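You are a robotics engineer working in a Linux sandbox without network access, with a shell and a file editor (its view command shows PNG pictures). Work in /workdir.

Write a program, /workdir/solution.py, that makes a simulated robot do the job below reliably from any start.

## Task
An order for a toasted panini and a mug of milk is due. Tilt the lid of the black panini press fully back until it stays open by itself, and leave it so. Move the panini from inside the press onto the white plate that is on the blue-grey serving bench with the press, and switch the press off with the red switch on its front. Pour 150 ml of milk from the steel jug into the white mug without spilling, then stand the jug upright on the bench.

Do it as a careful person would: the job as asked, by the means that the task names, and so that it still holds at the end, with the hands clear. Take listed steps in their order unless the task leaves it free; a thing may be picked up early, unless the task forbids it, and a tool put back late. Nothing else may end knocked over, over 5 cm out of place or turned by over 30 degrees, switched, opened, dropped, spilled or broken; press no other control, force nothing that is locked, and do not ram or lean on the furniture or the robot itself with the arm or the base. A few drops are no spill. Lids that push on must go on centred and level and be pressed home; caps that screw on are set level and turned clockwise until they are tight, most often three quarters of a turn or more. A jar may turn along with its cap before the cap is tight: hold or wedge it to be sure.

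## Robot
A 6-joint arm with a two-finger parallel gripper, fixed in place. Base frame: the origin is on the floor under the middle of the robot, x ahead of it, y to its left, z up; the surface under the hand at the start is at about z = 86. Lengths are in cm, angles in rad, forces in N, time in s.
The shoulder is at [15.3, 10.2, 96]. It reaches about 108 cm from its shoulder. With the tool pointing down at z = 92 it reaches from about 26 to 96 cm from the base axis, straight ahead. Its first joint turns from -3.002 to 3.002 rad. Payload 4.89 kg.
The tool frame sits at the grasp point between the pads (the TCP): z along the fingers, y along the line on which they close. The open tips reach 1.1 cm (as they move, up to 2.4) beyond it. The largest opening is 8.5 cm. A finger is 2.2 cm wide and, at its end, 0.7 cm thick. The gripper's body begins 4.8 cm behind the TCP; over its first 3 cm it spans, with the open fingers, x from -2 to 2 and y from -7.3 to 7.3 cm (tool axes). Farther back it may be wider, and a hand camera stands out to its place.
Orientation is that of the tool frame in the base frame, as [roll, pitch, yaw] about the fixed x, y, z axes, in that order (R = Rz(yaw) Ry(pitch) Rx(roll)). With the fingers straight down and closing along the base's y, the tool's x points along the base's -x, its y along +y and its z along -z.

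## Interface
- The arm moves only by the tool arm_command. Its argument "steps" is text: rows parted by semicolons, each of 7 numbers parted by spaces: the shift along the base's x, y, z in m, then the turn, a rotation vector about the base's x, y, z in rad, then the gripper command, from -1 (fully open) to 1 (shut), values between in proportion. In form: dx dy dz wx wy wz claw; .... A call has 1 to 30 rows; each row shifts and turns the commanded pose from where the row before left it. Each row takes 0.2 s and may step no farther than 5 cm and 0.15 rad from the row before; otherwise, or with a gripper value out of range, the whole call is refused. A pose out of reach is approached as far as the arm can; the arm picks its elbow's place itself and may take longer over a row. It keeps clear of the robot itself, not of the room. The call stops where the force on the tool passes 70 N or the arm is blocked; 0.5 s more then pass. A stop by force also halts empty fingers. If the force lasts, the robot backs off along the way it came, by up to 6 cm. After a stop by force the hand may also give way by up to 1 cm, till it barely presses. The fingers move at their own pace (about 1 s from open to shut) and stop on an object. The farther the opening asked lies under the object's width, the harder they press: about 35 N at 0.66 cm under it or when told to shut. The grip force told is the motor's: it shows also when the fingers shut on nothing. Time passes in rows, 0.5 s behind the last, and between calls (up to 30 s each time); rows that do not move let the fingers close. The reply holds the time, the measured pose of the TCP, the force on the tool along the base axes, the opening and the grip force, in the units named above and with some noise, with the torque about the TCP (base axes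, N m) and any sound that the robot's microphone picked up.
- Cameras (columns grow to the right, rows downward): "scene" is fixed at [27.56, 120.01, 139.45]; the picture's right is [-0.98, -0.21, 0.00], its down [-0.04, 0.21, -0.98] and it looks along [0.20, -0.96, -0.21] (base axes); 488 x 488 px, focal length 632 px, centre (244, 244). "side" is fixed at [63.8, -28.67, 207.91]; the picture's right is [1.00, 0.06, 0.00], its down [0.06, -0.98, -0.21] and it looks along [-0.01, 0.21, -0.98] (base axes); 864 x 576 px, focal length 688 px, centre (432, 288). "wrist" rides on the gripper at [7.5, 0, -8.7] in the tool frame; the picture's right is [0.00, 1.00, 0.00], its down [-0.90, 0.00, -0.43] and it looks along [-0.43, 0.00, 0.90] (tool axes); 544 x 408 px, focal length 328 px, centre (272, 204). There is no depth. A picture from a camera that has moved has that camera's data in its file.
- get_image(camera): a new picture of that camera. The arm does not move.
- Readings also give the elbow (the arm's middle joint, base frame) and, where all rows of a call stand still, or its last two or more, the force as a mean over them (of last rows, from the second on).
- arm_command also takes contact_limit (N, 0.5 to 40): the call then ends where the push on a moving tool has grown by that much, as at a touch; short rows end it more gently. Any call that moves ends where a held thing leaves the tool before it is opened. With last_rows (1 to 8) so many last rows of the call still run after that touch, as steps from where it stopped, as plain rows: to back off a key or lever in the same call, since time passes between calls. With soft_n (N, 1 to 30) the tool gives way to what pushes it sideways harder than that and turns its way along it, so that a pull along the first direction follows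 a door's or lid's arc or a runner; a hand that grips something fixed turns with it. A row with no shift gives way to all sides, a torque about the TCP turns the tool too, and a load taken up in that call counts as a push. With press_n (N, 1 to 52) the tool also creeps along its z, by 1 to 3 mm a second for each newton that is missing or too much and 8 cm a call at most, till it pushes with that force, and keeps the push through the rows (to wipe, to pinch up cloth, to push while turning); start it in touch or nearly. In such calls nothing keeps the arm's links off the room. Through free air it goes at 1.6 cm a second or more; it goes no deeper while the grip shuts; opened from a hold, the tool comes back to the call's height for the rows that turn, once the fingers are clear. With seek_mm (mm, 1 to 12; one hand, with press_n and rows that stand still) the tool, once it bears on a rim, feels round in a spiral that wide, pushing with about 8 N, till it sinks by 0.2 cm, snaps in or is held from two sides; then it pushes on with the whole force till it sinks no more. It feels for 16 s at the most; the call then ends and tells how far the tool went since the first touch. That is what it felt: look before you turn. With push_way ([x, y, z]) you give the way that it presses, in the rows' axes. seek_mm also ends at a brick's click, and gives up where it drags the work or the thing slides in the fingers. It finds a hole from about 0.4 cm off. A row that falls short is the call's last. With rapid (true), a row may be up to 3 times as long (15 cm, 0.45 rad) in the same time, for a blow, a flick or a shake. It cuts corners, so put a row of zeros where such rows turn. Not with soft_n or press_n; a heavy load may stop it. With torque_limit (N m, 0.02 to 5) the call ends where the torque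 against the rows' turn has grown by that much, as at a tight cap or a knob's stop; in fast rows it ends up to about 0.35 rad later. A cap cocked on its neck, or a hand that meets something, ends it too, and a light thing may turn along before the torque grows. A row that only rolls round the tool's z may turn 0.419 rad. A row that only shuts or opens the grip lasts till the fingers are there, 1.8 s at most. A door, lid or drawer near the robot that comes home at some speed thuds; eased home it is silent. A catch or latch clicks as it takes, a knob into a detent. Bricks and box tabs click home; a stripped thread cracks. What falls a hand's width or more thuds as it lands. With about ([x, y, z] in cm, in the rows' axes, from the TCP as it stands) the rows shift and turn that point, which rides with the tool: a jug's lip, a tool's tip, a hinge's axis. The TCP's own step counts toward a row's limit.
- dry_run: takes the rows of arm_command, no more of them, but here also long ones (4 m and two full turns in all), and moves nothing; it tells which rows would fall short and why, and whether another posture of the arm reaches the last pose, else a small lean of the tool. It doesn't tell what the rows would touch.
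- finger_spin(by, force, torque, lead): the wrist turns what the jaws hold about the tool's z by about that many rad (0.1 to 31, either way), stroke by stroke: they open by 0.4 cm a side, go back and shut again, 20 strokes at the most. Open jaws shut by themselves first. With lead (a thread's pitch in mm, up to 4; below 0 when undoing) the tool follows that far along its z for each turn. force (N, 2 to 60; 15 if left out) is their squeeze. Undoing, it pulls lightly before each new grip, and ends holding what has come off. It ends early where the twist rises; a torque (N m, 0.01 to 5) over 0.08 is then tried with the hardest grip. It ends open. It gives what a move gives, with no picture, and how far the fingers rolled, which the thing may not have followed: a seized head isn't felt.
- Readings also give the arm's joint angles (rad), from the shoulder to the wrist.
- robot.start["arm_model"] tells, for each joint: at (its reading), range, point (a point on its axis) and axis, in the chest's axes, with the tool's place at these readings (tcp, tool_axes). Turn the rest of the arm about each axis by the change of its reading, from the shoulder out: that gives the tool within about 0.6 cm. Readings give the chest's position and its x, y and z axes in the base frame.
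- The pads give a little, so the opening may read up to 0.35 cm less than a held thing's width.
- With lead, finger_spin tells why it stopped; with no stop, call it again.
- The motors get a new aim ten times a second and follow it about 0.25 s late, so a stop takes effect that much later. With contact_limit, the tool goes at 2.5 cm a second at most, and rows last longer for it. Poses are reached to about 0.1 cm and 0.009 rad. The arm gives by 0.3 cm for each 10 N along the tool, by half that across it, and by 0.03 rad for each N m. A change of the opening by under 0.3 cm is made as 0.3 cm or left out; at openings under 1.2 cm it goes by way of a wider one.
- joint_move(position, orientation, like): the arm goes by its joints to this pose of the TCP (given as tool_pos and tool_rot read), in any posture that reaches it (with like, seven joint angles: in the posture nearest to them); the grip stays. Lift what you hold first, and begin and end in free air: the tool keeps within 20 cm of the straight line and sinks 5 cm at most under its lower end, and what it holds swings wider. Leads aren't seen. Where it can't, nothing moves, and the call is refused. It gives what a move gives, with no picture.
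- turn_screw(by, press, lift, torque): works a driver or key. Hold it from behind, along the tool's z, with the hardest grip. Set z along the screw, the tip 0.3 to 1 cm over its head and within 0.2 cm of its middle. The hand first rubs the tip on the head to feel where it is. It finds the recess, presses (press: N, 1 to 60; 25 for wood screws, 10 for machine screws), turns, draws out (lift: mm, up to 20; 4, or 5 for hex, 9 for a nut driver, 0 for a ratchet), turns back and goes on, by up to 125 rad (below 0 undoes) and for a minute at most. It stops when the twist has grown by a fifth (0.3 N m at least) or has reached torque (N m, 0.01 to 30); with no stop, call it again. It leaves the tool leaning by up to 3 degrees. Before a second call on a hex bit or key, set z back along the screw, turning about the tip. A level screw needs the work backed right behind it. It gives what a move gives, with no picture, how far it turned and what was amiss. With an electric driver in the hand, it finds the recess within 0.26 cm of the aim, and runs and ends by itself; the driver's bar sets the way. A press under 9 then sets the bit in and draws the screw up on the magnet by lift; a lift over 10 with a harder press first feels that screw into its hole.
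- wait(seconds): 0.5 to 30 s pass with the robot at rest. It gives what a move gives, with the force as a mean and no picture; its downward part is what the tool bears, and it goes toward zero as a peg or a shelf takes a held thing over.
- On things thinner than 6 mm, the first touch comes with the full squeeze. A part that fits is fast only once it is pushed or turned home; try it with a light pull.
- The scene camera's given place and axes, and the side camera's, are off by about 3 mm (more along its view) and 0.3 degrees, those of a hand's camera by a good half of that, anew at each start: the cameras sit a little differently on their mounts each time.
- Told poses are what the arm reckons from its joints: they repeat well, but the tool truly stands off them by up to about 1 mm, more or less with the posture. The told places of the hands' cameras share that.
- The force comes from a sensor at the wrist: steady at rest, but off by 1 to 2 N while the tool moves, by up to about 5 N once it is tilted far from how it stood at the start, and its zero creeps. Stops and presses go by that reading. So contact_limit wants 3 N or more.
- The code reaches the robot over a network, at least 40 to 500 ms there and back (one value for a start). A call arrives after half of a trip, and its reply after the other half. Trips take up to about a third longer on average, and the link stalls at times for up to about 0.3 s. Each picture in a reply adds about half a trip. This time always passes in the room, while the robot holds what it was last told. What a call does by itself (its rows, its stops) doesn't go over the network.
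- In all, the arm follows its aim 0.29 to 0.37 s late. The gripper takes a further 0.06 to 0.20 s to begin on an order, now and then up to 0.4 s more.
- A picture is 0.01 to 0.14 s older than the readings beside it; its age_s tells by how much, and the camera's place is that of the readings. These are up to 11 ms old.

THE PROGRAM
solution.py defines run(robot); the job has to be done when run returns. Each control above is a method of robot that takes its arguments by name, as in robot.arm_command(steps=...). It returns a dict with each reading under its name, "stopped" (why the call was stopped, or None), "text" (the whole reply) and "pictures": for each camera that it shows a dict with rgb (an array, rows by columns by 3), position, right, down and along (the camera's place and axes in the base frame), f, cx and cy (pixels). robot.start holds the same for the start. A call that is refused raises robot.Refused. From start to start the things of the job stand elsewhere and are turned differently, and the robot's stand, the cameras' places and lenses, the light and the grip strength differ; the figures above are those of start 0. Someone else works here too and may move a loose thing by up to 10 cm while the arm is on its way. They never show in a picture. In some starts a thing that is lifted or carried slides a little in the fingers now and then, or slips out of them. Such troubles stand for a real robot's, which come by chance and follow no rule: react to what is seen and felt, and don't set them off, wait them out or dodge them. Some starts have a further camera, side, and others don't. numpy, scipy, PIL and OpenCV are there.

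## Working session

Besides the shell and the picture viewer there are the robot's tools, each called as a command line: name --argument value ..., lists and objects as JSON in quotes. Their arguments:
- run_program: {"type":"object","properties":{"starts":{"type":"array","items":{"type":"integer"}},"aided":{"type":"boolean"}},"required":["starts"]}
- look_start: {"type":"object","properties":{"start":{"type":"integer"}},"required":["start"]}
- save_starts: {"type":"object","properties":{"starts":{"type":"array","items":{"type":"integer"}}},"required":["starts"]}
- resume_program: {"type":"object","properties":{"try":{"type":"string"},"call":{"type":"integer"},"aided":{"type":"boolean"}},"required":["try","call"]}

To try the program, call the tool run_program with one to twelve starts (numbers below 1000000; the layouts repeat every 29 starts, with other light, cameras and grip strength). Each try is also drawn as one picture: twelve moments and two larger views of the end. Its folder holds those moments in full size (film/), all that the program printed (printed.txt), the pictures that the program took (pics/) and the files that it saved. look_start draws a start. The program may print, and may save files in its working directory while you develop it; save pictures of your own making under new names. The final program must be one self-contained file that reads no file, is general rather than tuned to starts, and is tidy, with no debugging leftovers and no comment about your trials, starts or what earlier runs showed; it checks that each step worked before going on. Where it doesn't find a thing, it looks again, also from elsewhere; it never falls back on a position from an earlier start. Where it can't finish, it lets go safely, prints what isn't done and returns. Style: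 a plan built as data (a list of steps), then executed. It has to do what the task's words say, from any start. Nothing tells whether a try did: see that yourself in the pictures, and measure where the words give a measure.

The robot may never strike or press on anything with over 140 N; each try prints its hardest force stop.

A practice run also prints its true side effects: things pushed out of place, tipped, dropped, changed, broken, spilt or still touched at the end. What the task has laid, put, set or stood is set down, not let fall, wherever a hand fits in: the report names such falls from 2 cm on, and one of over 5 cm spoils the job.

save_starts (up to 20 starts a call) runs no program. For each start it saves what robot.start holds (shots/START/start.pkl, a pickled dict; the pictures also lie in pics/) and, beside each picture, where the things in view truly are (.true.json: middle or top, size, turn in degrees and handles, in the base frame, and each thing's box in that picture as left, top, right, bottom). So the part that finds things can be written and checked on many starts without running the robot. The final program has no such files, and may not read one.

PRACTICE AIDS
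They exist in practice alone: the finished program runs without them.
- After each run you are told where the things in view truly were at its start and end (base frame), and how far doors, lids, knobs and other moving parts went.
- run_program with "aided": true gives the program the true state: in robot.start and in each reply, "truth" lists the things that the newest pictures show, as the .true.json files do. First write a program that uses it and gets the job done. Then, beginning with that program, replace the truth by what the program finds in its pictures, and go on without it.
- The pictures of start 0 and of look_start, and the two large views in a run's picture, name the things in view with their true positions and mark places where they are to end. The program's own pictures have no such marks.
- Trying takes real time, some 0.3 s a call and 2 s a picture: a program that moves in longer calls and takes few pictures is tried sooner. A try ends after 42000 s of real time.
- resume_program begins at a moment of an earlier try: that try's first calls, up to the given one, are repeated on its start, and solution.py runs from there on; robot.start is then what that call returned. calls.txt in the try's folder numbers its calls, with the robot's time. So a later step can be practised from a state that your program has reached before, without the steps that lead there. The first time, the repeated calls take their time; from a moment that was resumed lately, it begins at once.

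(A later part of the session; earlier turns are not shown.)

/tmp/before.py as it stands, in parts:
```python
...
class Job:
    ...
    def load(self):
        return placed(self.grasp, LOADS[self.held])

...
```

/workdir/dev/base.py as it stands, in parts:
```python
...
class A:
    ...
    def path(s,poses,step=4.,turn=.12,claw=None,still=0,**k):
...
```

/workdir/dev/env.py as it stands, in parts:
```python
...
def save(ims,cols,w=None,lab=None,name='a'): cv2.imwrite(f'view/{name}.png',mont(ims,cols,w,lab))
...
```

run_program --starts '[139,140,141,142,143,144,145,146,147,148,149,150]'

```text
start 139: the program ran to its end; ended at 420 s after 207 calls; force stops 0; side effects: none; picture: runs/033_start139/film.png
truly, at the start (base frame, cm): panini press lid middle [90.4, -7.0, 97.9], turned to 11.5 degrees (shut 0.0, open 100.0); cheese panini middle [88.0, -7.0, 93.6], turned 0.0 degrees; side plate middle [38.1, -28.3, 87.0], turned -129.0 degrees; panini press switch middle [77.9, -18.0, 88.7], turned to 7.0 degrees (shut -7.0, open 7.0); steel milk jug middle [37.8, 26.2, 91.5], turned -161.0 degrees; mug middle [36.3, -1.6, 90.7], turned -119.0 degrees
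truly, at the end (base frame, cm): panini press lid middle [107.9, -7.0, 106.1], turned to 100.0 degrees (shut 0.0, open 100.0); cheese panini middle [38.0, -28.3, 89.7], turned -31.0 degrees; side plate middle [38.1, -28.3, 87.0], turned -129.0 degrees; panini press switch middle [78.0, -18.1, 88.8], turned to -7.0 degrees (shut -7.0, open 7.0); steel milk jug middle [38.0, 26.6, 91.5], turned -162.0 degrees; mug middle [36.3, -1.6, 90.7], turned -119.0 degrees; tongs middle [64.0, -8.6, 87.5], turned -90.0 degrees
truly, parts that move: panini press lid turns from 0 (shut) to 100 (open) degrees: 11.5 at the start, 11.5 to 100 on the way, 100 at the end; panini press switch turns from -7 (shut) to 7 (open) degrees: 7 at the start, -7 to 7 on the way, -7 at the end; spray bottle trigger turns from 0 (shut) to 20 (open) degrees: -0 at the start, -0 to -0 on the way, -0 at the end
done: align the camera
done: find the things on the bench
done: tilt the lid fully back
move the panini onto the plate: the way down to the panini is not free
move the panini onto the plate: a move was stopped: stopped in row 6: the held thing left the tool; the commanded pose is now the measured one
done: move the panini onto the plate
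done: switch the press off
pour the milk into the mug: the jug has slid in the fingers
done: pour the milk into the mug
done: stand the jug on the bench
done: take the hand clear
The mug holds about 154 ml.

start 140: the program ran to its end; ended at 253 s after 133 calls; force stops 0; side effects: none; picture: runs/033_start140/film.png
truly, at the start (base frame, cm): panini press lid middle [90.4, -2.0, 97.9], turned to 11.5 degrees (shut 0.0, open 100.0); cheese panini middle [88.0, -2.0, 93.6], turned 0.0 degrees; side plate middle [42.2, -18.7, 87.0], turned -50.0 degrees; panini press switch middle [77.9, -13.0, 88.7], turned to 7.0 degrees (shut -7.0, open 7.0); steel milk jug middle [32.0, 23.2, 91.5], turned 73.0 degrees; mug middle [53.2, 5.1, 90.7], turned 108.0 degrees; serving bench top [70.0, -53.3, 86.0], turned -90.0 degrees
truly, at the end (base frame, cm): panini press lid middle [107.8, -2.0, 106.1], turned to 100.0 degrees (shut 0.0, open 100.0); cheese panini middle [42.3, -18.5, 89.7], turned 15.0 degrees; side plate middle [42.2, -18.7, 87.0], turned -50.0 degrees; panini press switch middle [77.9, -13.0, 88.8], turned to -7.0 degrees (shut -7.0, open 7.0); steel milk jug middle [32.0, 22.8, 91.5], turned 72.0 degrees; mug middle [53.2, 5.1, 90.7], turned 108.0 degrees; serving bench top [70.0, -53.3, 86.0], turned -90.0 degrees; tongs middle [64.0, -3.6, 87.5], turned -90.0 degrees; loyalty card middle [61.5, -25.5, 86.0], turned -87.0 degrees
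truly, parts that move: panini press lid turns from 0 (shut) to 100 (open) degrees: 11.5 at the start, 11.5 to 100 on the way, 100 at the end; panini press switch turns from -7 (shut) to 7 (open) degrees: 7 at the start, -7 to 7 on the way, -7 at the end; spray bottle trigger turns from 0 (shut) to 20 (open) degrees: -0 at the start, -0 to -0 on the way, -0 at the end
done: align the camera
done: find the things on the bench
done: tilt the lid fully back
done: move the panini onto the plate
done: switch the press off
done: pour the milk into the mug
done: stand the jug on the bench
done: take the hand clear
The mug holds about 149 ml.

start 141: the program ran to its end; ended at 305 s after 159 calls; force stops 0; side effects: none; picture: runs/033_start141/film.png
truly, at the start (base frame, cm): panini press lid middle [90.4, -12.0, 97.9], turned to 11.5 degrees (shut 0.0, open 100.0); cheese panini middle [88.0, -12.0, 93.6], turned 0.0 degrees; side plate middle [44.0, -37.8, 87.0], turned -157.0 degrees; steel milk jug middle [43.3, 23.5, 91.5], turned 160.0 degrees; mug middle [34.5, -15.1, 90.7], turned 110.0 degrees; serving bench top [70.0, -63.3, 86.0], turned -90.0 degrees
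truly, at the end (base frame, cm): panini press lid middle [107.8, -12.0, 106.1], turned to 100.0 degrees (shut 0.0, open 100.0); cheese panini middle [44.2, -38.0, 89.7], turned -15.0 degrees; side plate middle [44.0, -37.8, 87.0], turned -157.0 degrees; steel milk jug middle [43.5, 24.5, 91.5], turned 140.0 degrees; mug middle [34.5, -15.1, 90.7], turned 110.0 degrees; serving bench top [70.0, -63.3, 86.0], turned -90.0 degrees; tongs middle [64.0, -13.6, 87.5], turned -90.0 degrees; paper napkin middle [67.1, 20.8, 86.4], its own corners [[59.5, 29.2, 86.4], [58.7, 13.2, 86.4], [74.7, 12.4, 86.4], [75.5, 28.4, 86.4]], 100% lying open; paper napkin middle [67.7, 20.8, 86.2], its own corners [[60.0, 29.1, 86.2], [59.4, 13.1, 86.2], [75.4, 12.5, 86.2], [76.0, 28.5, 86.2]], 100% lying open; paper napkin middle [67.4, 21.2, 86.3], its own corners [[59.3, 29.1, 86.3], [59.5, 13.1, 86.3], [75.5, 13.3, 86.3], [75.3, 29.3, 86.3]], 100% lying open; paper napkin middle [68.0, 21.2, 86.2], its own corners [[59.7, 28.9, 86.2], [60.3, 12.9, 86.2], [76.3, 13.5, 86.2], [75.7, 29.5, 86.2]], 100% lying open; napkin tray middle [68.0, 21.0, 87.1], turned -90.0 degrees
truly, parts that move: panini press lid turns from 0 (shut) to 100 (open) degrees: 11.5 at the start, 11.5 to 100 on the way, 100 at the end; spray bottle trigger turns from 0 (shut) to 20 (open) degrees: -0 at the start, -0 to -0 on the way, -0 at the end; panini press switch turns from -7 (shut) to 7 (open) degrees: 7 at the start, -7 to 7 on the way, -7 at the end
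done: align the camera
done: find the things on the bench
done: tilt the lid fully back
done: move the panini onto the plate
done: switch the press off
pour the milk into the mug: the jug has slid in the fingers
done: pour the milk into the mug
done: stand the jug on the bench
done: take the hand clear
The mug holds about 151 ml.

start 142: the program ran to its end; ended at 244 s after 126 calls; force stops 0; side effects: none; picture: runs/033_start142/film.png
truly, at the start (base frame, cm): panini press lid middle [85.4, -7.0, 97.9], turned to 11.5 degrees (shut 0.0, open 100.0); cheese panini middle [83.0, -7.0, 93.6], turned 0.0 degrees; side plate middle [40.7, -33.1, 87.0], turned 106.0 degrees; panini press switch middle [72.9, -18.0, 88.7], turned to 7.0 degrees (shut -7.0, open 7.0); steel milk jug middle [47.0, 28.9, 91.5], turned -83.0 degrees; mug middle [39.8, -13.5, 90.7], turned 162.0 degrees; serving bench top [65.0, -58.3, 86.0], turned -90.0 degrees
truly, at the end (base frame, cm): panini press lid middle [102.9, -7.0, 106.1], turned to 100.0 degrees (shut 0.0, open 100.0); cheese panini middle [40.9, -32.8, 89.7], turned -29.0 degrees; side plate middle [40.7, -33.1, 87.0], turned 106.0 degrees; panini press switch middle [73.0, -18.1, 88.8], turned to -7.0 degrees (shut -7.0, open 7.0); steel milk jug middle [47.2, 29.0, 91.5], turned -83.0 degrees; mug middle [39.8, -13.5, 90.7], turned 162.0 degrees; serving bench top [65.0, -58.3, 86.0], turned -90.0 degrees; tongs middle [59.0, -8.6, 87.5], turned -90.0 degrees; paper napkin middle [62.1, 25.8, 86.4], its own corners [[54.5, 34.2, 86.4], [53.7, 18.2, 86.4], [69.7, 17.4, 86.4], [70.5, 33.4, 86.4]], 100% lying open; paper napkin middle [62.7, 25.8, 86.2], its own corners [[55.0, 34.1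, 86.2], [54.4, 18.1, 86.2], [70.4, 17.5, 86.2], [71.0, 33.5, 86.2]], 100% lying open; paper napkin middle [62.4, 26.2, 86.3], its own corners [[54.3, 34.0, 86.3], [54.5, 18.1, 86.3], [70.5, 18.3, 86.3], [70.3, 34.3, 86.3]], 100% lying open; paper napkin middle [63.0, 26.2, 86.2], its own corners [[54.7, 33.9, 86.2], [55.3, 17.9, 86.2], [71.3, 18.5, 86.2], [70.7, 34.5, 86.2]], 100% lying open; napkin tray middle [63.0, 26.0, 87.1], turned -90.0 degrees
truly, parts that move: panini press lid turns from 0 (shut) to 100 (open) degrees: 11.5 at the start, 11.5 to 100 on the way, 100 at the end; panini press switch turns from -7 (shut) to 7 (open) degrees: 7 at the start, -7 to 7 on the way, -7 at the end; spray bottle trigger turns from 0 (shut) to 20 (open) degrees: -0 at the start, -0 to -0 on the way, -0 at the end
done: align the camera
done: find the things on the bench
done: tilt the lid fully back
done: move the panini onto the plate
done: switch the press off
done: pour the milk into the mug
done: stand the jug on the bench
done: take the hand clear
The mug holds about 149 ml.

start 143: the program ran to its end; ended at 287 s after 145 calls; force stops 0; side effects: none; picture: runs/033_start143/film.png
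truly, at the start (base frame, cm): panini press lid middle [90.4, -12.0, 97.9], turned to 11.5 degrees (shut 0.0, open 100.0); cheese panini middle [88.0, -12.0, 93.6], turned 0.0 degrees; side plate middle [37.7, -39.0, 87.0], turned -105.0 degrees; panini press switch middle [77.9, -23.0, 88.7], turned to 7.0 degrees (shut -7.0, open 7.0); steel milk jug middle [31.8, 22.1, 91.5], turned 72.0 degrees; mug middle [52.0, -2.8, 90.7], turned -115.0 degrees; serving bench top [70.0, -63.3, 86.0], turned -90.0 degrees
truly, at the end (base frame, cm): panini press lid middle [107.8, -12.0, 106.1], turned to 100.0 degrees (shut 0.0, open 100.0); cheese panini middle [38.1, -39.0, 89.7], turned 1.0 degrees; side plate middle [37.7, -39.0, 87.0], turned -105.0 degrees; steel milk jug middle [39.8, 14.2, 91.5], turned 124.0 degrees; mug middle [52.0, -2.8, 90.7], turned -115.0 degrees; serving bench top [70.0, -63.3, 86.0], turned -90.0 degrees; tongs middle [64.0, -13.6, 87.5], turned -90.0 degrees; paper napkin middle [67.1, 20.8, 86.4], its own corners [[59.5, 29.2, 86.4], [58.7, 13.2, 86.4], [74.7, 12.4, 86.4], [75.5, 28.4, 86.4]], 100% lying open; paper napkin middle [67.7, 20.8, 86.2], its own corners [[60.0, 29.1, 86.2], [59.4, 13.1, 86.2], [75.4, 12.5, 86.2], [76.0, 28.5, 86.2]], 100% lying open; paper napkin middle [67.4, 21.2, 86.3], its own corners [[59.3, 29.0, 86.3], [59.5, 13.0, 86.3], [75.5, 13.3, 86.3], [75.3, 29.3, 86.3]], 100% lying open; paper napkin middle [68.0, 21.2, 86.2], its own corners [[59.7, 28.9, 86.2], [60.3, 12.9, 86.2], [76.3, 13.5, 86.2], [75.7, 29.5, 86.2]], 100% lying open; napkin tray middle [68.0, 21.0, 87.1], turned -90.0 degrees
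truly, parts that move: panini press lid turns from 0 (shut) to 100 (open) degrees: 11.5 at the start, 11.5 to 100 on the way, 100 at the end; panini press switch turns from -7 (shut) to 7 (open) degrees: 7 at the start, -7 to 7 on the way, -7 at the end; spray bottle trigger turns from 0 (shut) to 20 (open) degrees: -0 at the start, -0 to -0 on the way, -0 at the end
done: align the camera
done: find the things on the bench
done: tilt the lid fully back
done: move the panini onto the plate
done: switch the press off
pour the milk into the mug: a move was stopped: stopped in row 17: the held thing left the tool; the commanded pose is now the measured one
done: pour the milk into the mug
done: stand the jug on the bench
done: take the hand clear
The mug holds about 152 ml.

start 144: the program ran to its end; ended at 287 s after 124 calls; force stops 0; side effects: none; picture: runs/033_start144/film.png
truly, at the start (base frame, cm): panini press lid middle [90.4, -7.0, 97.9], turned to 11.5 degrees (shut 0.0, open 100.0); cheese panini middle [88.0, -7.0, 93.6], turned 0.0 degrees; side plate middle [37.5, -30.8, 87.0], turned -6.0 degrees; panini press switch middle [77.9, -18.0, 88.7], turned to 7.0 degrees (shut -7.0, open 7.0); steel milk jug middle [48.0, 21.7, 91.5], turned -39.0 degrees; mug middle [42.8, 5.5, 90.7], turned -135.0 degrees; serving bench top [70.0, -58.3, 86.0], turned -90.0 degrees
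truly, at the end (base frame, cm): panini press lid middle [107.8, -7.0, 106.1], turned to 100.0 degrees (shut 0.0, open 100.0); cheese panini middle [37.6, -30.7, 89.7], turned 0.0 degrees; side plate middle [37.5, -30.8, 87.0], turned -6.0 degrees; panini press switch middle [77.9, -18.0, 88.8], turned to -7.0 degrees (shut -7.0, open 7.0); steel milk jug middle [47.9, 21.7, 91.5], turned -40.0 degrees; mug middle [42.8, 5.5, 90.7], turned -135.0 degrees; tongs middle [64.0, -8.6, 87.5], turned -90.0 degrees
truly, parts that move: panini press lid turns from 0 (shut) to 100 (open) degrees: 11.5 at the start, 11.5 to 100 on the way, 100 at the end; panini press switch turns from -7 (shut) to 7 (open) degrees: 7 at the start, -7 to 7 on the way, -7 at the end; spray bottle trigger turns from 0 (shut) to 20 (open) degrees: -0 at the start, -0 to -0 on the way, -0 at the end
done: align the camera
done: find the things on the bench
done: tilt the lid fully back
done: move the panini onto the plate
done: switch the press off
done: pour the milk into the mug
done: stand the jug on the bench
done: take the hand clear
The mug holds about 153 ml.

start 145: the program ran to its end; ended at 352 s after 174 calls; force stops 0; side effects: none; picture: runs/033_start145/film.png
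truly, at the start (base frame, cm): panini press lid middle [90.4, -2.0, 97.9], turned to 11.5 degrees (shut 0.0, open 100.0); cheese panini middle [88.0, -2.0, 93.6], turned 0.0 degrees; side plate middle [41.2, -28.4, 87.0], turned 139.0 degrees; panini press switch middle [77.9, -13.0, 88.7], turned to 7.0 degrees (shut -7.0, open 7.0); steel milk jug middle [41.7, 26.3, 91.5], turned -33.0 degrees; mug middle [33.7, -6.2, 90.7], turned 98.0 degrees; serving bench top [70.0, -53.3, 86.0], turned -90.0 degrees
truly, at the end (base frame, cm): panini press lid middle [107.8, -2.0, 106.1], turned to 100.0 degrees (shut 0.0, open 100.0); cheese panini middle [41.2, -28.3, 89.7], turned -29.0 degrees; side plate middle [41.2, -28.4, 87.0], turned 139.0 degrees; panini press switch middle [77.9, -13.0, 88.8], turned to -7.0 degrees (shut -7.0, open 7.0); steel milk jug middle [40.7, 26.9, 91.5], turned -37.0 degrees; mug middle [33.7, -6.2, 90.7], turned 98.0 degrees; tongs middle [64.0, -3.6, 87.5], turned -90.0 degrees; loyalty card middle [61.5, -25.5, 86.0], turned -87.0 degrees
truly, parts that move: panini press lid turns from 0 (shut) to 100 (open) degrees: 11.5 at the start, 11.5 to 100 on the way, 100 at the end; panini press switch turns from -7 (shut) to 7 (open) degrees: 7 at the start, -7 to 7 on the way, -7 at the end; spray bottle trigger turns from 0 (shut) to 20 (open) degrees: -0 at the start, -0 to -0 on the way, -0 at the end
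done: align the camera
done: find the things on the bench
done: tilt the lid fully back
done: move the panini onto the plate
done: switch the press off
pour the milk into the mug: the jug has slid in the fingers
pour the milk into the mug: the jug has slid in the fingers
done: pour the milk into the mug
done: stand the jug on the bench
done: take the hand clear
The mug holds about 149 ml.

start 146: the program ran to its end; ended at 279 s after 128 calls; force stops 0; side effects: none; picture: runs/033_start146/film.png
truly, at the start (base frame, cm): panini press lid middle [90.4, -7.0, 97.9], turned to 11.5 degrees (shut 0.0, open 100.0); cheese panini middle [88.0, -7.0, 93.6], turned 0.0 degrees; side plate middle [38.5, -29.1, 87.0], turned -95.0 degrees; panini press switch middle [77.9, -18.0, 88.7], turned to 7.0 degrees (shut -7.0, open 7.0); steel milk jug middle [38.9, 15.4, 91.5], turned -145.0 degrees; mug middle [50.5, -0.5, 90.7], turned 57.0 degrees; serving bench top [70.0, -58.3, 86.0], turned -90.0 degrees
truly, at the end (base frame, cm): panini press lid middle [107.9, -7.0, 106.1], turned to 100.0 degrees (shut 0.0, open 100.0); cheese panini middle [38.5, -29.0, 89.7], turned 1.0 degrees; side plate middle [38.5, -29.1, 87.0], turned -95.0 degrees; steel milk jug middle [39.0, 15.5, 91.5], turned -145.0 degrees; mug middle [50.5, -0.5, 90.7], turned 57.0 degrees; serving bench top [70.0, -58.3, 86.0], turned -90.0 degrees; tongs middle [64.0, -8.6, 87.5], turned -90.0 degrees
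truly, parts that move: panini press lid turns from 0 (shut) to 100 (open) degrees: 11.5 at the start, 11.5 to 100 on the way, 100 at the end; panini press switch turns from -7 (shut) to 7 (open) degrees: 7 at the start, -7 to 7 on the way, -7 at the end; spray bottle trigger turns from 0 (shut) to 20 (open) degrees: -0 at the start, -0 to -0 on the way, -0 at the end
done: align the camera
done: find the things on the bench
done: tilt the lid fully back
done: move the panini onto the plate
done: switch the press off
done: pour the milk into the mug
done: stand the jug on the bench
done: take the hand clear
The mug holds about 150 ml.

start 147: the program ran to its end; ended at 263 s after 130 calls; force stops 0; side effects: none; picture: runs/033_start147/film.png
truly, at the start (base frame, cm): panini press lid middle [90.4, -7.0, 97.9], turned to 11.5 degrees (shut 0.0, open 100.0); cheese panini middle [88.0, -7.0, 93.6], turned 0.0 degrees; side plate middle [43.5, -29.8, 87.0], turned 134.0 degrees; panini press switch middle [77.9, -18.0, 88.7], turned to 7.0 degrees (shut -7.0, open 7.0); steel milk jug middle [35.2, 15.6, 91.5], turned -26.0 degrees; mug middle [44.2, 0.0, 90.7], turned 92.0 degrees; serving bench top [70.0, -58.3, 86.0], turned -90.0 degrees
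truly, at the end (base frame, cm): panini press lid middle [107.9, -7.0, 106.1], turned to 100.0 degrees (shut 0.0, open 100.0); cheese panini middle [43.2, -30.0, 89.7], turned 1.0 degrees; side plate middle [43.5, -29.8, 87.0], turned 134.0 degrees; panini press switch middle [78.0, -18.1, 88.8], turned to -7.0 degrees (shut -7.0, open 7.0); steel milk jug middle [35.2, 15.8, 91.5], turned -27.0 degrees; mug middle [44.2, 0.0, 90.7], turned 92.0 degrees; tongs middle [64.0, -8.6, 87.5], turned -90.0 degrees
truly, parts that move: panini press lid turns from 0 (shut) to 100 (open) degrees: 11.5 at the start, 11.5 to 100 on the way, 100 at the end; panini press switch turns from -7 (shut) to 7 (open) degrees: 7 at the start, -7 to 7 on the way, -7 at the end; spray bottle trigger turns from 0 (shut) to 20 (open) degrees: -0 at the start, -0 to -0 on the way, -0 at the end
done: align the camera
done: find the things on the bench
done: tilt the lid fully back
done: move the panini onto the plate
done: switch the press off
done: pour the milk into the mug
done: stand the jug on the bench
done: take the hand clear
The mug holds about 149 ml.

start 148: the program ran to its end; ended at 268 s after 133 calls; force stops 0; side effects: none; picture: runs/033_start148/film.png
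truly, at the start (base frame, cm): panini press lid middle [90.4, -12.0, 97.9], turned to 11.5 degrees (shut 0.0, open 100.0); cheese panini middle [88.0, -12.0, 93.6], turned 0.0 degrees; side plate middle [46.4, -30.6, 87.0], turned 1.0 degrees; panini press switch middle [77.9, -23.0, 88.7], turned to 7.0 degrees (shut -7.0, open 7.0); steel milk jug middle [52.0, 28.7, 91.5], turned -95.0 degrees; mug middle [44.9, -10.0, 90.7], turned -23.0 degrees; serving bench top [70.0, -63.3, 86.0], turned -90.0 degrees
truly, at the end (base frame, cm): panini press lid middle [107.8, -12.0, 106.1], turned to 100.0 degrees (shut 0.0, open 100.0); cheese panini middle [46.5, -30.3, 89.7], turned -14.0 degrees; side plate middle [46.4, -30.6, 87.0], turned 1.0 degrees; steel milk jug middle [52.3, 28.7, 91.5], turned -93.0 degrees; mug middle [44.9, -10.0, 90.7], turned -23.0 degrees; serving bench top [70.0, -63.3, 86.0], turned -90.0 degrees; tongs middle [64.0, -13.6, 87.5], turned -90.0 degrees; paper napkin middle [67.1, 20.8, 86.4], its own corners [[59.5, 29.2, 86.4], [58.7, 13.2, 86.4], [74.7, 12.4, 86.4], [75.5, 28.4, 86.4]], 100% lying open; paper napkin middle [67.7, 20.8, 86.2], its own corners [[60.0, 29.1, 86.2], [59.4, 13.1, 86.2], [75.4, 12.5, 86.2], [76.0, 28.5, 86.2]], 100% lying open; paper napkin middle [67.4, 21.2, 86.3], its own corners [[59.3, 29.0, 86.3], [59.5, 13.0, 86.3], [75.5, 13.3, 86.3], [75.3, 29.3, 86.3]], 100% lying open; paper napkin middle [68.0, 21.2, 86.2], its own corners [[59.7, 28.9, 86.2], [60.3, 12.9, 86.2], [76.3, 13.5, 86.2], [75.7, 29.5, 86.2]], 100% lying open; napkin tray middle [68.0, 21.0, 87.1], turned -90.0 degrees
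truly, parts that move: panini press lid turns from 0 (shut) to 100 (open) degrees: 11.5 at the start, 11.5 to 100 on the way, 100 at the end; panini press switch turns from -7 (shut) to 7 (open) degrees: 7 at the start, -7 to 7 on the way, -7 at the end; spray bottle trigger turns from 0 (shut) to 20 (open) degrees: -0 at the start, -0 to -0 on the way, -0 at the end
done: align the camera
done: find the things on the bench
done: tilt the lid fully back
done: move the panini onto the plate
done: switch the press off
done: pour the milk into the mug
done: stand the jug on the bench
done: take the hand clear
The mug holds about 145 ml.

start 149: the program ran to its end; ended at 245 s after 123 calls; force stops 0; side effects: none; picture: runs/033_start149/film.png
truly, at the start (base frame, cm): panini press lid middle [95.4, -12.0, 97.9], turned to 11.5 degrees (shut 0.0, open 100.0); cheese panini middle [93.0, -12.0, 93.6], turned 0.0 degrees; side plate middle [40.6, -35.0, 87.0], turned 91.0 degrees; panini press switch middle [82.9, -23.0, 88.7], turned to 7.0 degrees (shut -7.0, open 7.0); steel milk jug middle [54.3, 13.8, 91.5], turned -113.0 degrees; mug middle [58.4, -32.5, 90.7], turned -80.0 degrees; serving bench top [75.0, -63.3, 86.0], turned -90.0 degrees
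truly, at the end (base frame, cm): panini press lid middle [112.8, -12.0, 106.1], turned to 100.0 degrees (shut 0.0, open 100.0); cheese panini middle [40.7, -34.9, 89.7], turned 1.0 degrees; side plate middle [40.6, -35.0, 87.0], turned 91.0 degrees; panini press switch middle [83.0, -23.1, 88.8], turned to -7.0 degrees (shut -7.0, open 7.0); steel milk jug middle [54.3, 14.0, 91.5], turned -113.0 degrees; mug middle [58.4, -32.5, 90.7], turned -80.0 degrees; serving bench top [75.0, -63.3, 86.0], turned -90.0 degrees; tongs middle [69.0, -13.6, 87.5], turned -90.0 degrees
truly, parts that move: panini press lid turns from 0 (shut) to 100 (open) degrees: 11.5 at the start, 11.5 to 100 on the way, 100 at the end; panini press switch turns from -7 (shut) to 7 (open) degrees: 7 at the start, -7 to 7 on the way, -7 at the end; spray bottle trigger turns from 0 (shut) to 20 (open) degrees: -0 at the start, -0 to -0 on the way, -0 at the end
done: align the camera
done: find the things on the bench
done: tilt the lid fully back
done: move the panini onto the plate
done: switch the press off
done: pour the milk into the mug
done: stand the jug on the bench
done: take the hand clear
The mug holds about 149 ml.

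start 150: the program ran to its end; ended at 243 s after 125 calls; force stops 0; side effects: none; picture: runs/033_start150/film.png
truly, at the start (base frame, cm): panini press lid middle [90.4, -2.0, 97.9], turned to 11.5 degrees (shut 0.0, open 100.0); cheese panini middle [88.0, -2.0, 93.6], turned 0.0 degrees; side plate middle [45.4, -29.3, 87.0], turned -12.0 degrees; panini press switch middle [77.9, -13.0, 88.7], turned to 7.0 degrees (shut -7.0, open 7.0); steel milk jug middle [45.4, 33.4, 91.5], turned 27.0 degrees; mug middle [33.3, 12.7, 90.7], turned -146.0 degrees; serving bench top [70.0, -53.3, 86.0], turned -90.0 degrees
truly, at the end (base frame, cm): panini press lid middle [107.8, -2.0, 106.1], turned to 100.0 degrees (shut 0.0, open 100.0); cheese panini middle [45.3, -29.3, 89.7], turned 1.0 degrees; side plate middle [45.4, -29.3, 87.0], turned -12.0 degrees; panini press switch middle [77.9, -13.0, 88.8], turned to -7.0 degrees (shut -7.0, open 7.0); steel milk jug middle [45.3, 33.5, 91.5], turned 27.0 degrees; mug middle [33.3, 12.7, 90.7], turned -146.0 degrees; serving bench top [70.0, -53.3, 86.0], turned -90.0 degrees; tongs middle [64.0, -3.6, 87.5], turned -90.0 degrees; loyalty card middle [61.5, -25.5, 86.0], turned -87.0 degrees
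truly, parts that move: panini press lid turns from 0 (shut) to 100 (open) degrees: 11.5 at the start, 11.5 to 100 on the way, 100 at the end; panini press switch turns from -7 (shut) to 7 (open) degrees: 7 at the start, -7 to 7 on the way, -7 at the end
done: align the camera
done: find the things on the bench
done: tilt the lid fully back
done: move the panini onto the plate
done: switch the press off
done: pour the milk into the mug
done: stand the jug on the bench
done: take the hand clear
The mug holds about 151 ml.
```

View /workdir/runs/033_start139/film.png

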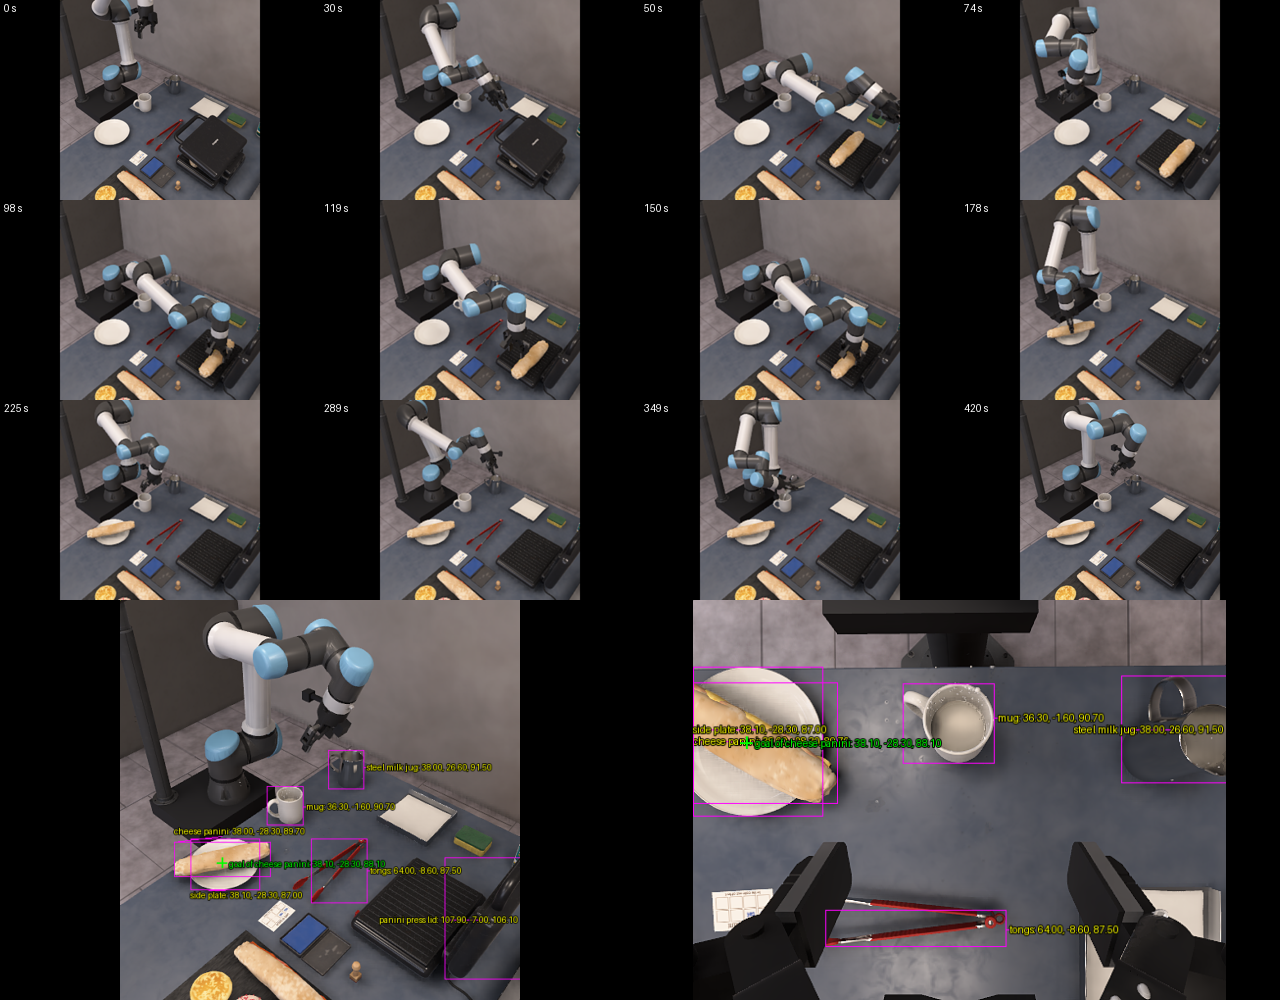

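View /workdir/runs/033_start143/film.png

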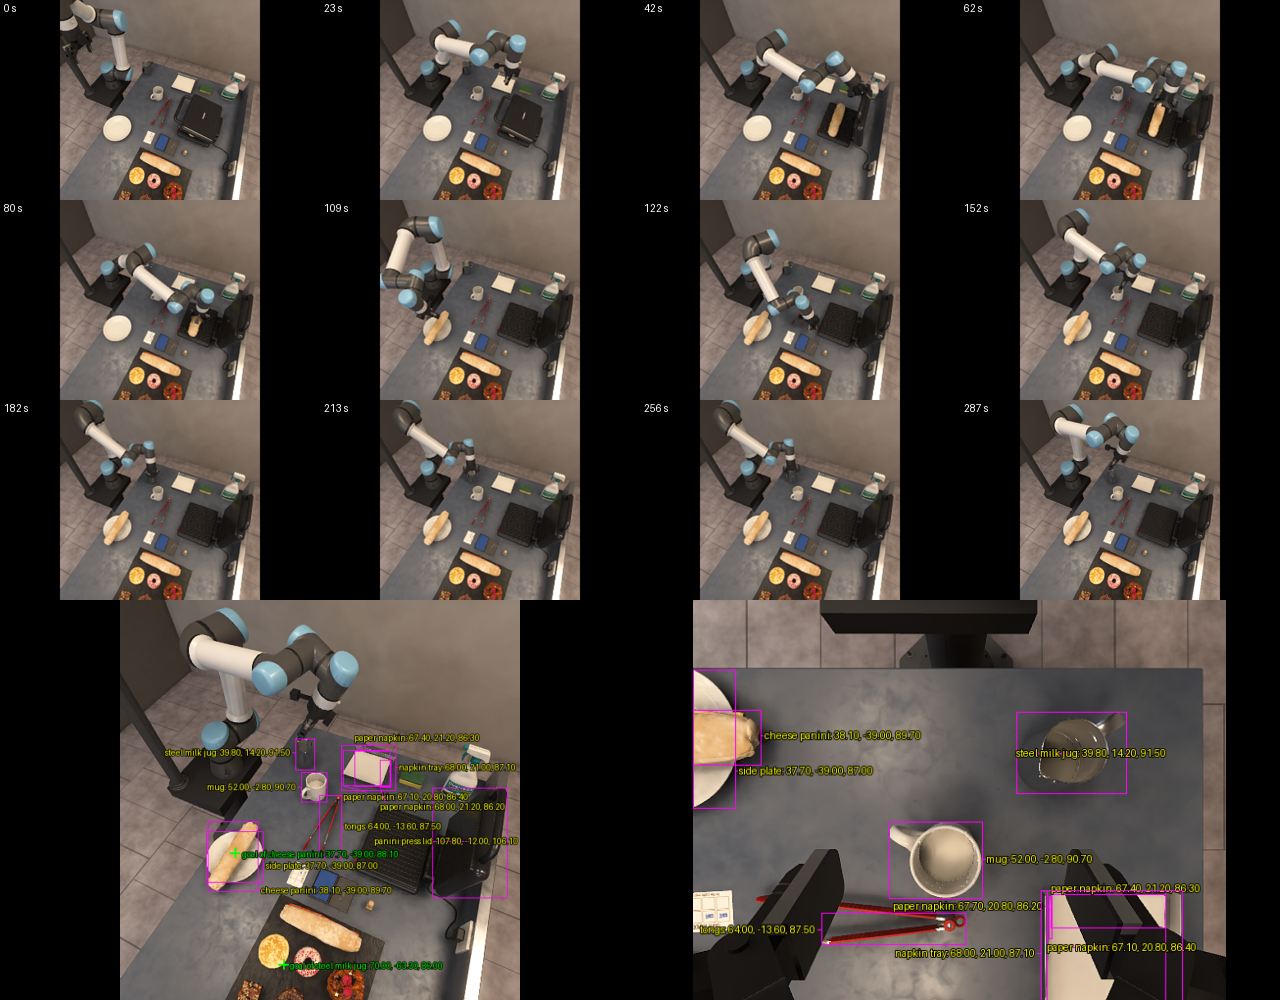

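```bash
cd /workdir/runs && ls 033_start139 033_start139/pics | head -40; cut -c1-200 033_start139/calls.txt | sed -n 20,110p
```

```text
033_start139:
calls.txt
film
film.png
pics
printed.txt
solution.py

033_start139/pics:
000_scene.json
000_scene.png
000_side.json
000_side.png
000_wrist.json
000_wrist.png
002_wrist.json
002_wrist.png
004_wrist.json
004_wrist.png
007_wrist.json
007_wrist.png
010_wrist.json
010_wrist.png
013_wrist.json
013_wrist.png
015_wrist.json
015_wrist.png
018_wrist.json
018_wrist.png
020_wrist.json
020_wrist.png
035_wrist.json
035_wrist.png
037_wrist.json
037_wrist.png
040_wrist.json
040_wrist.png
042_wrist.json
042_wrist.png
044_wrist.json
20 35.3 s arm_command
21 36.8 s arm_command
22 43.8 s arm_command
23 48.3 s arm_command
24 50.0 s wait
25 52.0 s arm_command
26 55.5 s arm_command
27 55.7 s get_image
28 59.1 s arm_command
29 59.4 s get_image
30 63.3 s arm_command
31 63.5 s get_image
32 65.0 s arm_command
33 65.2 s get_image
34 67.1 s arm_command
35 67.3 s get_image
36 68.8 s arm_command
37 69.0 s get_image
38 70.7 s arm_command
39 74.5 s arm_command
40 74.7 s get_image
41 78.8 s arm_command
42 79.0 s get_image
43 80.7 s arm_command
44 80.9 s get_image
45 82.7 s arm_command
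46 82.9 s get_image
47 84.4 s arm_command
48 84.7 s get_image
49 87.7 s arm_command
50 89.3 s arm_command
51 90.6 s arm_command
52 91.8 s wait
53 93.2 s arm_command
54 94.5 s arm_command
55 95.7 s wait
56 97.1 s arm_command
57 98.4 s arm_command
58 99.6 s wait
59 101.0 s arm_command
60 102.3 s arm_command
61 103.5 s wait
62 104.8 s arm_command
63 106.2 s arm_command
64 107.4 s wait
65 108.8 s arm_command
66 110.1 s arm_command
67 111.3 s wait
68 112.7 s arm_command
69 114.0 s arm_command
70 115.2 s wait
71 116.9 s arm_command
72 118.8 s arm_command
73 121.1 s wait
74 122.6 s arm_command
75 124.1 s arm_command
76 125.7 s arm_command
77 129.2 s arm_command
78 129.4 s get_image
79 133.1 s arm_command
80 133.3 s get_image
81 135.2 s arm_command
82 135.4 s get_image
83 137.2 s arm_command
84 137.5 s get_image
85 139.0 s arm_command
86 139.2 s get_image
87 142.3 s arm_command
88 143.9 s arm_command
89 145.2 s arm_command
90 146.4 s wait
91 147.8 s arm_command
92 149.1 s arm_command
93 150.3 s wait
94 151.7 s arm_command
95 153.0 s arm_command
96 154.2 s wait
97 155.5 s arm_command
98 156.9 s arm_command
99 158.1 s wait
100 159.8 s arm_command
101 166.7 s arm_command
102 168.4 s arm_command
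103 168.7 s get_image
104 171.0 s arm_command
105 171.2 s get_image
106 174.7 s arm_command
107 176.2 s arm_command
108 177.8 s arm_command
109 179.3 s arm_command
110 180.6 s arm_command
```

```bash
cd /workdir/runs && cut -c1-200 033_start143/calls.txt | sed -n 85,150p; ls 033_start143/pics | tr '\n' ' '
```

```text
85 159.6 s arm_command
86 159.8 s get_image
87 162.3 s arm_command
88 165.3 s arm_command
89 167.4 s arm_command
90 167.6 s get_image
91 170.2 s arm_command
92 171.4 s wait
93 171.6 s get_image
94 173.8 s arm_command
95 179.4 s arm_command
96 181.6 s wait
97 184.3 s arm_command
98 185.7 s arm_command
99 187.1 s arm_command
100 191.4 s arm_command
101 191.6 s get_image
102 193.4 s arm_command
103 193.6 s get_image
104 195.7 s arm_command
105 195.8 s get_image
106 201.3 s arm_command
107 201.5 s get_image
108 204.0 s arm_command
109 207.0 s arm_command
110 209.2 s arm_command
111 209.4 s get_image
112 212.0 s arm_command
113 213.2 s wait
114 213.4 s get_image
115 215.6 s arm_command
116 219.5 s arm_command
117 219.7 s get_image
118 225.2 s arm_command
119 225.3 s get_image
120 232.6 s arm_command
121 236.3 s wait
122 236.5 s get_image
123 241.7 s arm_command
124 241.9 s get_image
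125 246.8 s arm_command
126 247.0 s get_image
127 250.6 s arm_command
128 250.8 s get_image
129 254.3 s arm_command
130 255.5 s arm_command
131 257.0 s arm_command
132 258.4 s arm_command
133 262.7 s arm_command
134 262.9 s get_image
135 267.9 s arm_command
136 268.1 s get_image
137 271.5 s arm_command
138 271.7 s get_image
139 275.1 s arm_command
140 275.3 s get_image
141 278.7 s arm_command
142 278.9 s get_image
143 283.5 s arm_command
144 283.7 s get_image
145 286.9 s arm_command
000_scene.json 000_scene.png 000_side.json 000_side.png 000_wrist.json 000_wrist.png 002_wrist.json 002_wrist.png 004_wrist.json 004_wrist.png 007_wrist.json 007_wrist.png 010_wrist.json 010_wrist.png 013_wrist.json 013_wrist.png 015_wrist.json 015_wrist.png 018_wrist.json 018_wrist.png 020_wrist.json 020_wrist.png 035_wrist.json 035_wrist.png 037_wrist.json 037_wrist.png 040_wrist.json 040_wrist.png 042_wrist.json 042_wrist.png 044_wrist.json 044_wrist.png 047_wrist.json 047_wrist.png 064_wrist.json 064_wrist.png 066_wrist.json 066_wrist.png 074_wrist.json 074_wrist.png 075_wrist.json 075_wrist.png 077_wrist.json 077_wrist.png 087_wrist.json 087_wrist.png 090_wrist.json 090_wrist.png 092_wrist.json 092_wrist.png 095_wrist.json 095_wrist.png 097_wrist.json 097_wrist.png 099_wrist.json 099_wrist.png 102_wrist.json 102_wrist.png 104_wrist.json 104_wrist.png 106_wrist.json 106_wrist.png 111_wrist.json 111_wrist.png 115_wrist.json 115_wrist.png 125_wrist.json 125_wrist.png 127_wrist.json 127_wrist.png 129_wrist.json 129_wrist.png 131_wrist.json 131_wrist.png 136_wrist.json 136_wrist.png 140_wrist.json 140_wrist.png 143_wrist.json 143_wrist.png 146_wrist.json 146_wrist.png 149_wrist.json 149_wrist.png 152_wrist.json 152_wrist.png 154_wrist.json 154_wrist.png 156_wrist.json 156_wrist.png 163_wrist.json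 163_wrist.png 165_wrist.json 165_wrist.png 168_wrist.json 168_wrist.png 170_wrist.json 170_wrist.png 172_wrist.json 172_wrist.png 174_wrist.json 174_wrist.png 
```

```bash
cd /workdir/runs && ls 033_start139/film; python3 - <<'EOF'
import glob,json,os
import numpy as np
from PIL import Image, ImageDraw
mugs={139:(36.3,-1.6),140:(53.2,5.1),141:(34.5,-15.1),142:(39.8,-13.5),143:(52,-2.8),144:(42.8,5.5),145:(33.7,-6.2),146:(50.5,-.5),147:(44.2,0),148:(44.9,-10),149:(58.4,-32.5),150:(33.3,12.7)}
out=Image.new('RGB',(4*330,3*330))
for i,(s,m) in enumerate(mugs.items()):
    fs=sorted(glob.glob(f'033_start{s}/pics/*_wrist.json'))
    best=None
    for f in fs[-8:]:
        j=json.load(open(f))
        if i==0 and f==fs[-1]: print(j)
        p=np.array(j['position']); 
        if np.hypot(p[0]-m[0],p[1]-m[1])<5 and p[2]>112: best=(f,j)
    f,j=best
    d=np.array([m[0],m[1],90])-np.array(j['position'])
    z=d@j['along']; u=j['cx']+j['f']*(d@j['right'])/z; v=j['cy']+j['f']*(d@j['down'])/z
    im=Image.open(f.replace('.json','.png')).convert('RGB').crop((int(u-130),int(v-130),int(u+130),int(v+130))).resize((330,330),Image.LANCZOS)
    ImageDraw.Draw(im).text((4,4),str(s),fill=(255,255,0))
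    out.paste(im,((i%4)*330,(i//4)*330))
out.save('/tmp/mugs33.png')
for f in sorted(glob.glob('033_start139/pics/*_wrist.json'))[14:26]:
    j=json.load(open(f)); print(os.path.basename(f),np.round(j['position'],1))
EOF
```

```text
00_0s.png
01_30s.png
02_50s.png
03_74s.png
04_98s.png
05_119s.png
06_150s.png
07_178s.png
08_225s.png
09_289s.png
10_349s.png
11_420s.png
{'position': [39.76, 27.05, 115.98], 'right': [-0.0086, 1.0, -0.0013], 'down': [0.9978, 0.0087, 0.0659], 'along': [0.0659, -0.0008, -0.9978], 'f': 327.7, 'cx': 272.0, 'cy': 204.0, 'age_s': 0.042}
047_wrist.json [ 88.1 -14.7 106.1]
051_wrist.json [ 38.3 -28.3 126. ]
053_wrist.json [ 88.  -13.2 120.8]
056_wrist.json [ 89.8 -14.7 120.9]
058_wrist.json [ 93.4 -16.1 111.1]
060_wrist.json [ 93.8 -16.2 106.4]
097_wrist.json [ 38.3 -28.2 126.1]
100_wrist.json [ 87.7 -24.3 115. ]
102_wrist.json [ 87.5 -17.6 120.9]
104_wrist.json [ 91.5 -19.  110.8]
106_wrist.json [ 92.4 -19.  106.1]
127_wrist.json [ 41.1 -39.  110.1]
```

View /tmp/mugs33.png

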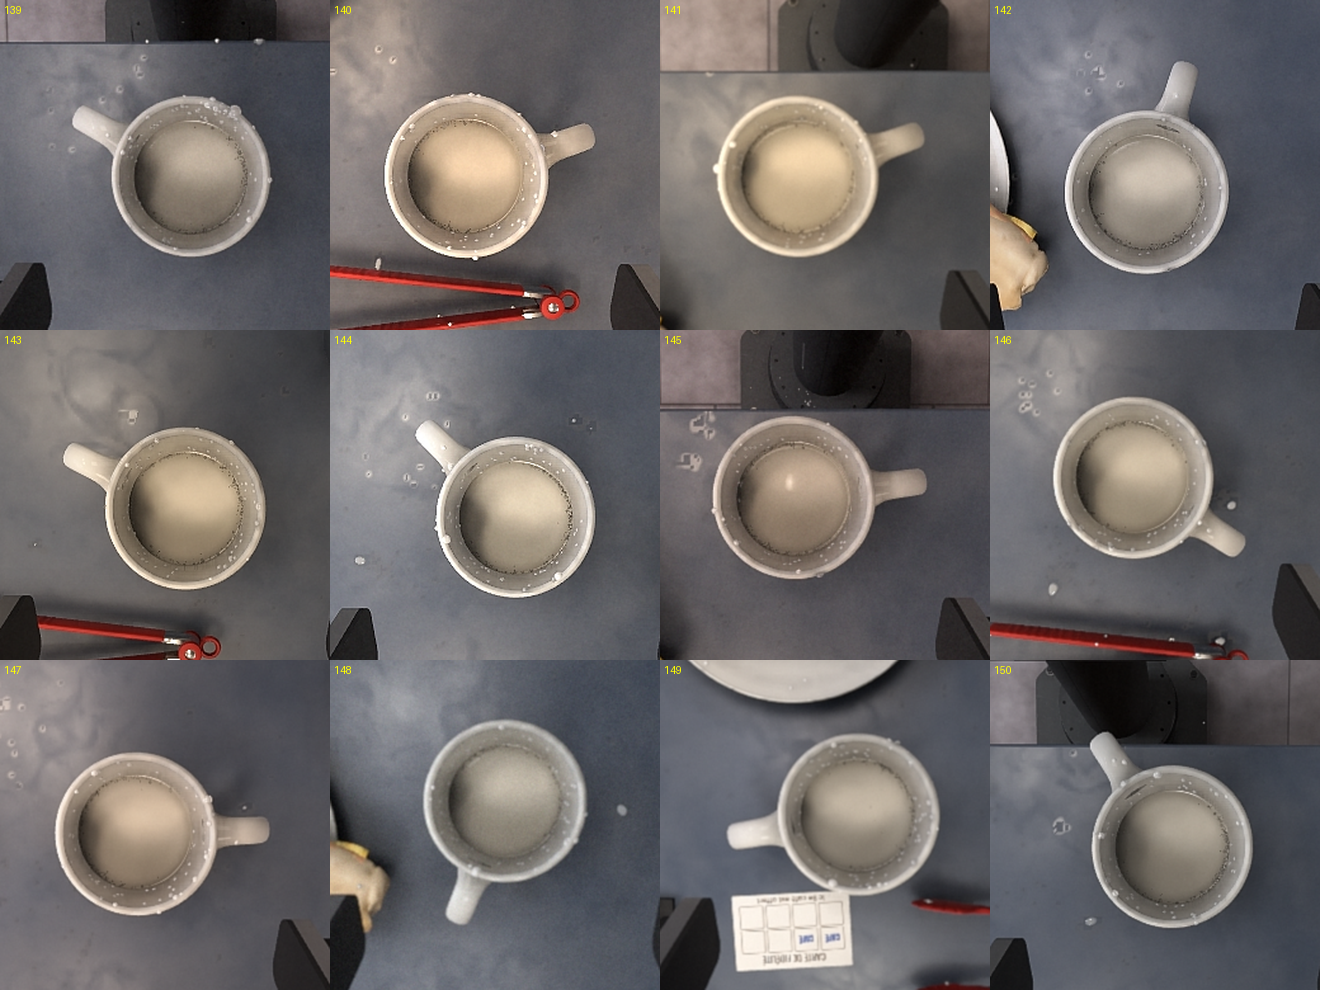

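```bash
cd /workdir/runs/033_start139 && python3 - <<'EOF'
from PIL import Image
fs=['film/04_98s.png','film/05_119s.png','pics/060_wrist.png','pics/106_wrist.png']
out=Image.new('RGB',(1100,910))
for i,f in enumerate(fs):
    out.paste(Image.open(f).convert('RGB'),((i%2)*550,(i//2)*495))
out.save('/tmp/slip139.png')
EOF
```

```text
(no output)
```

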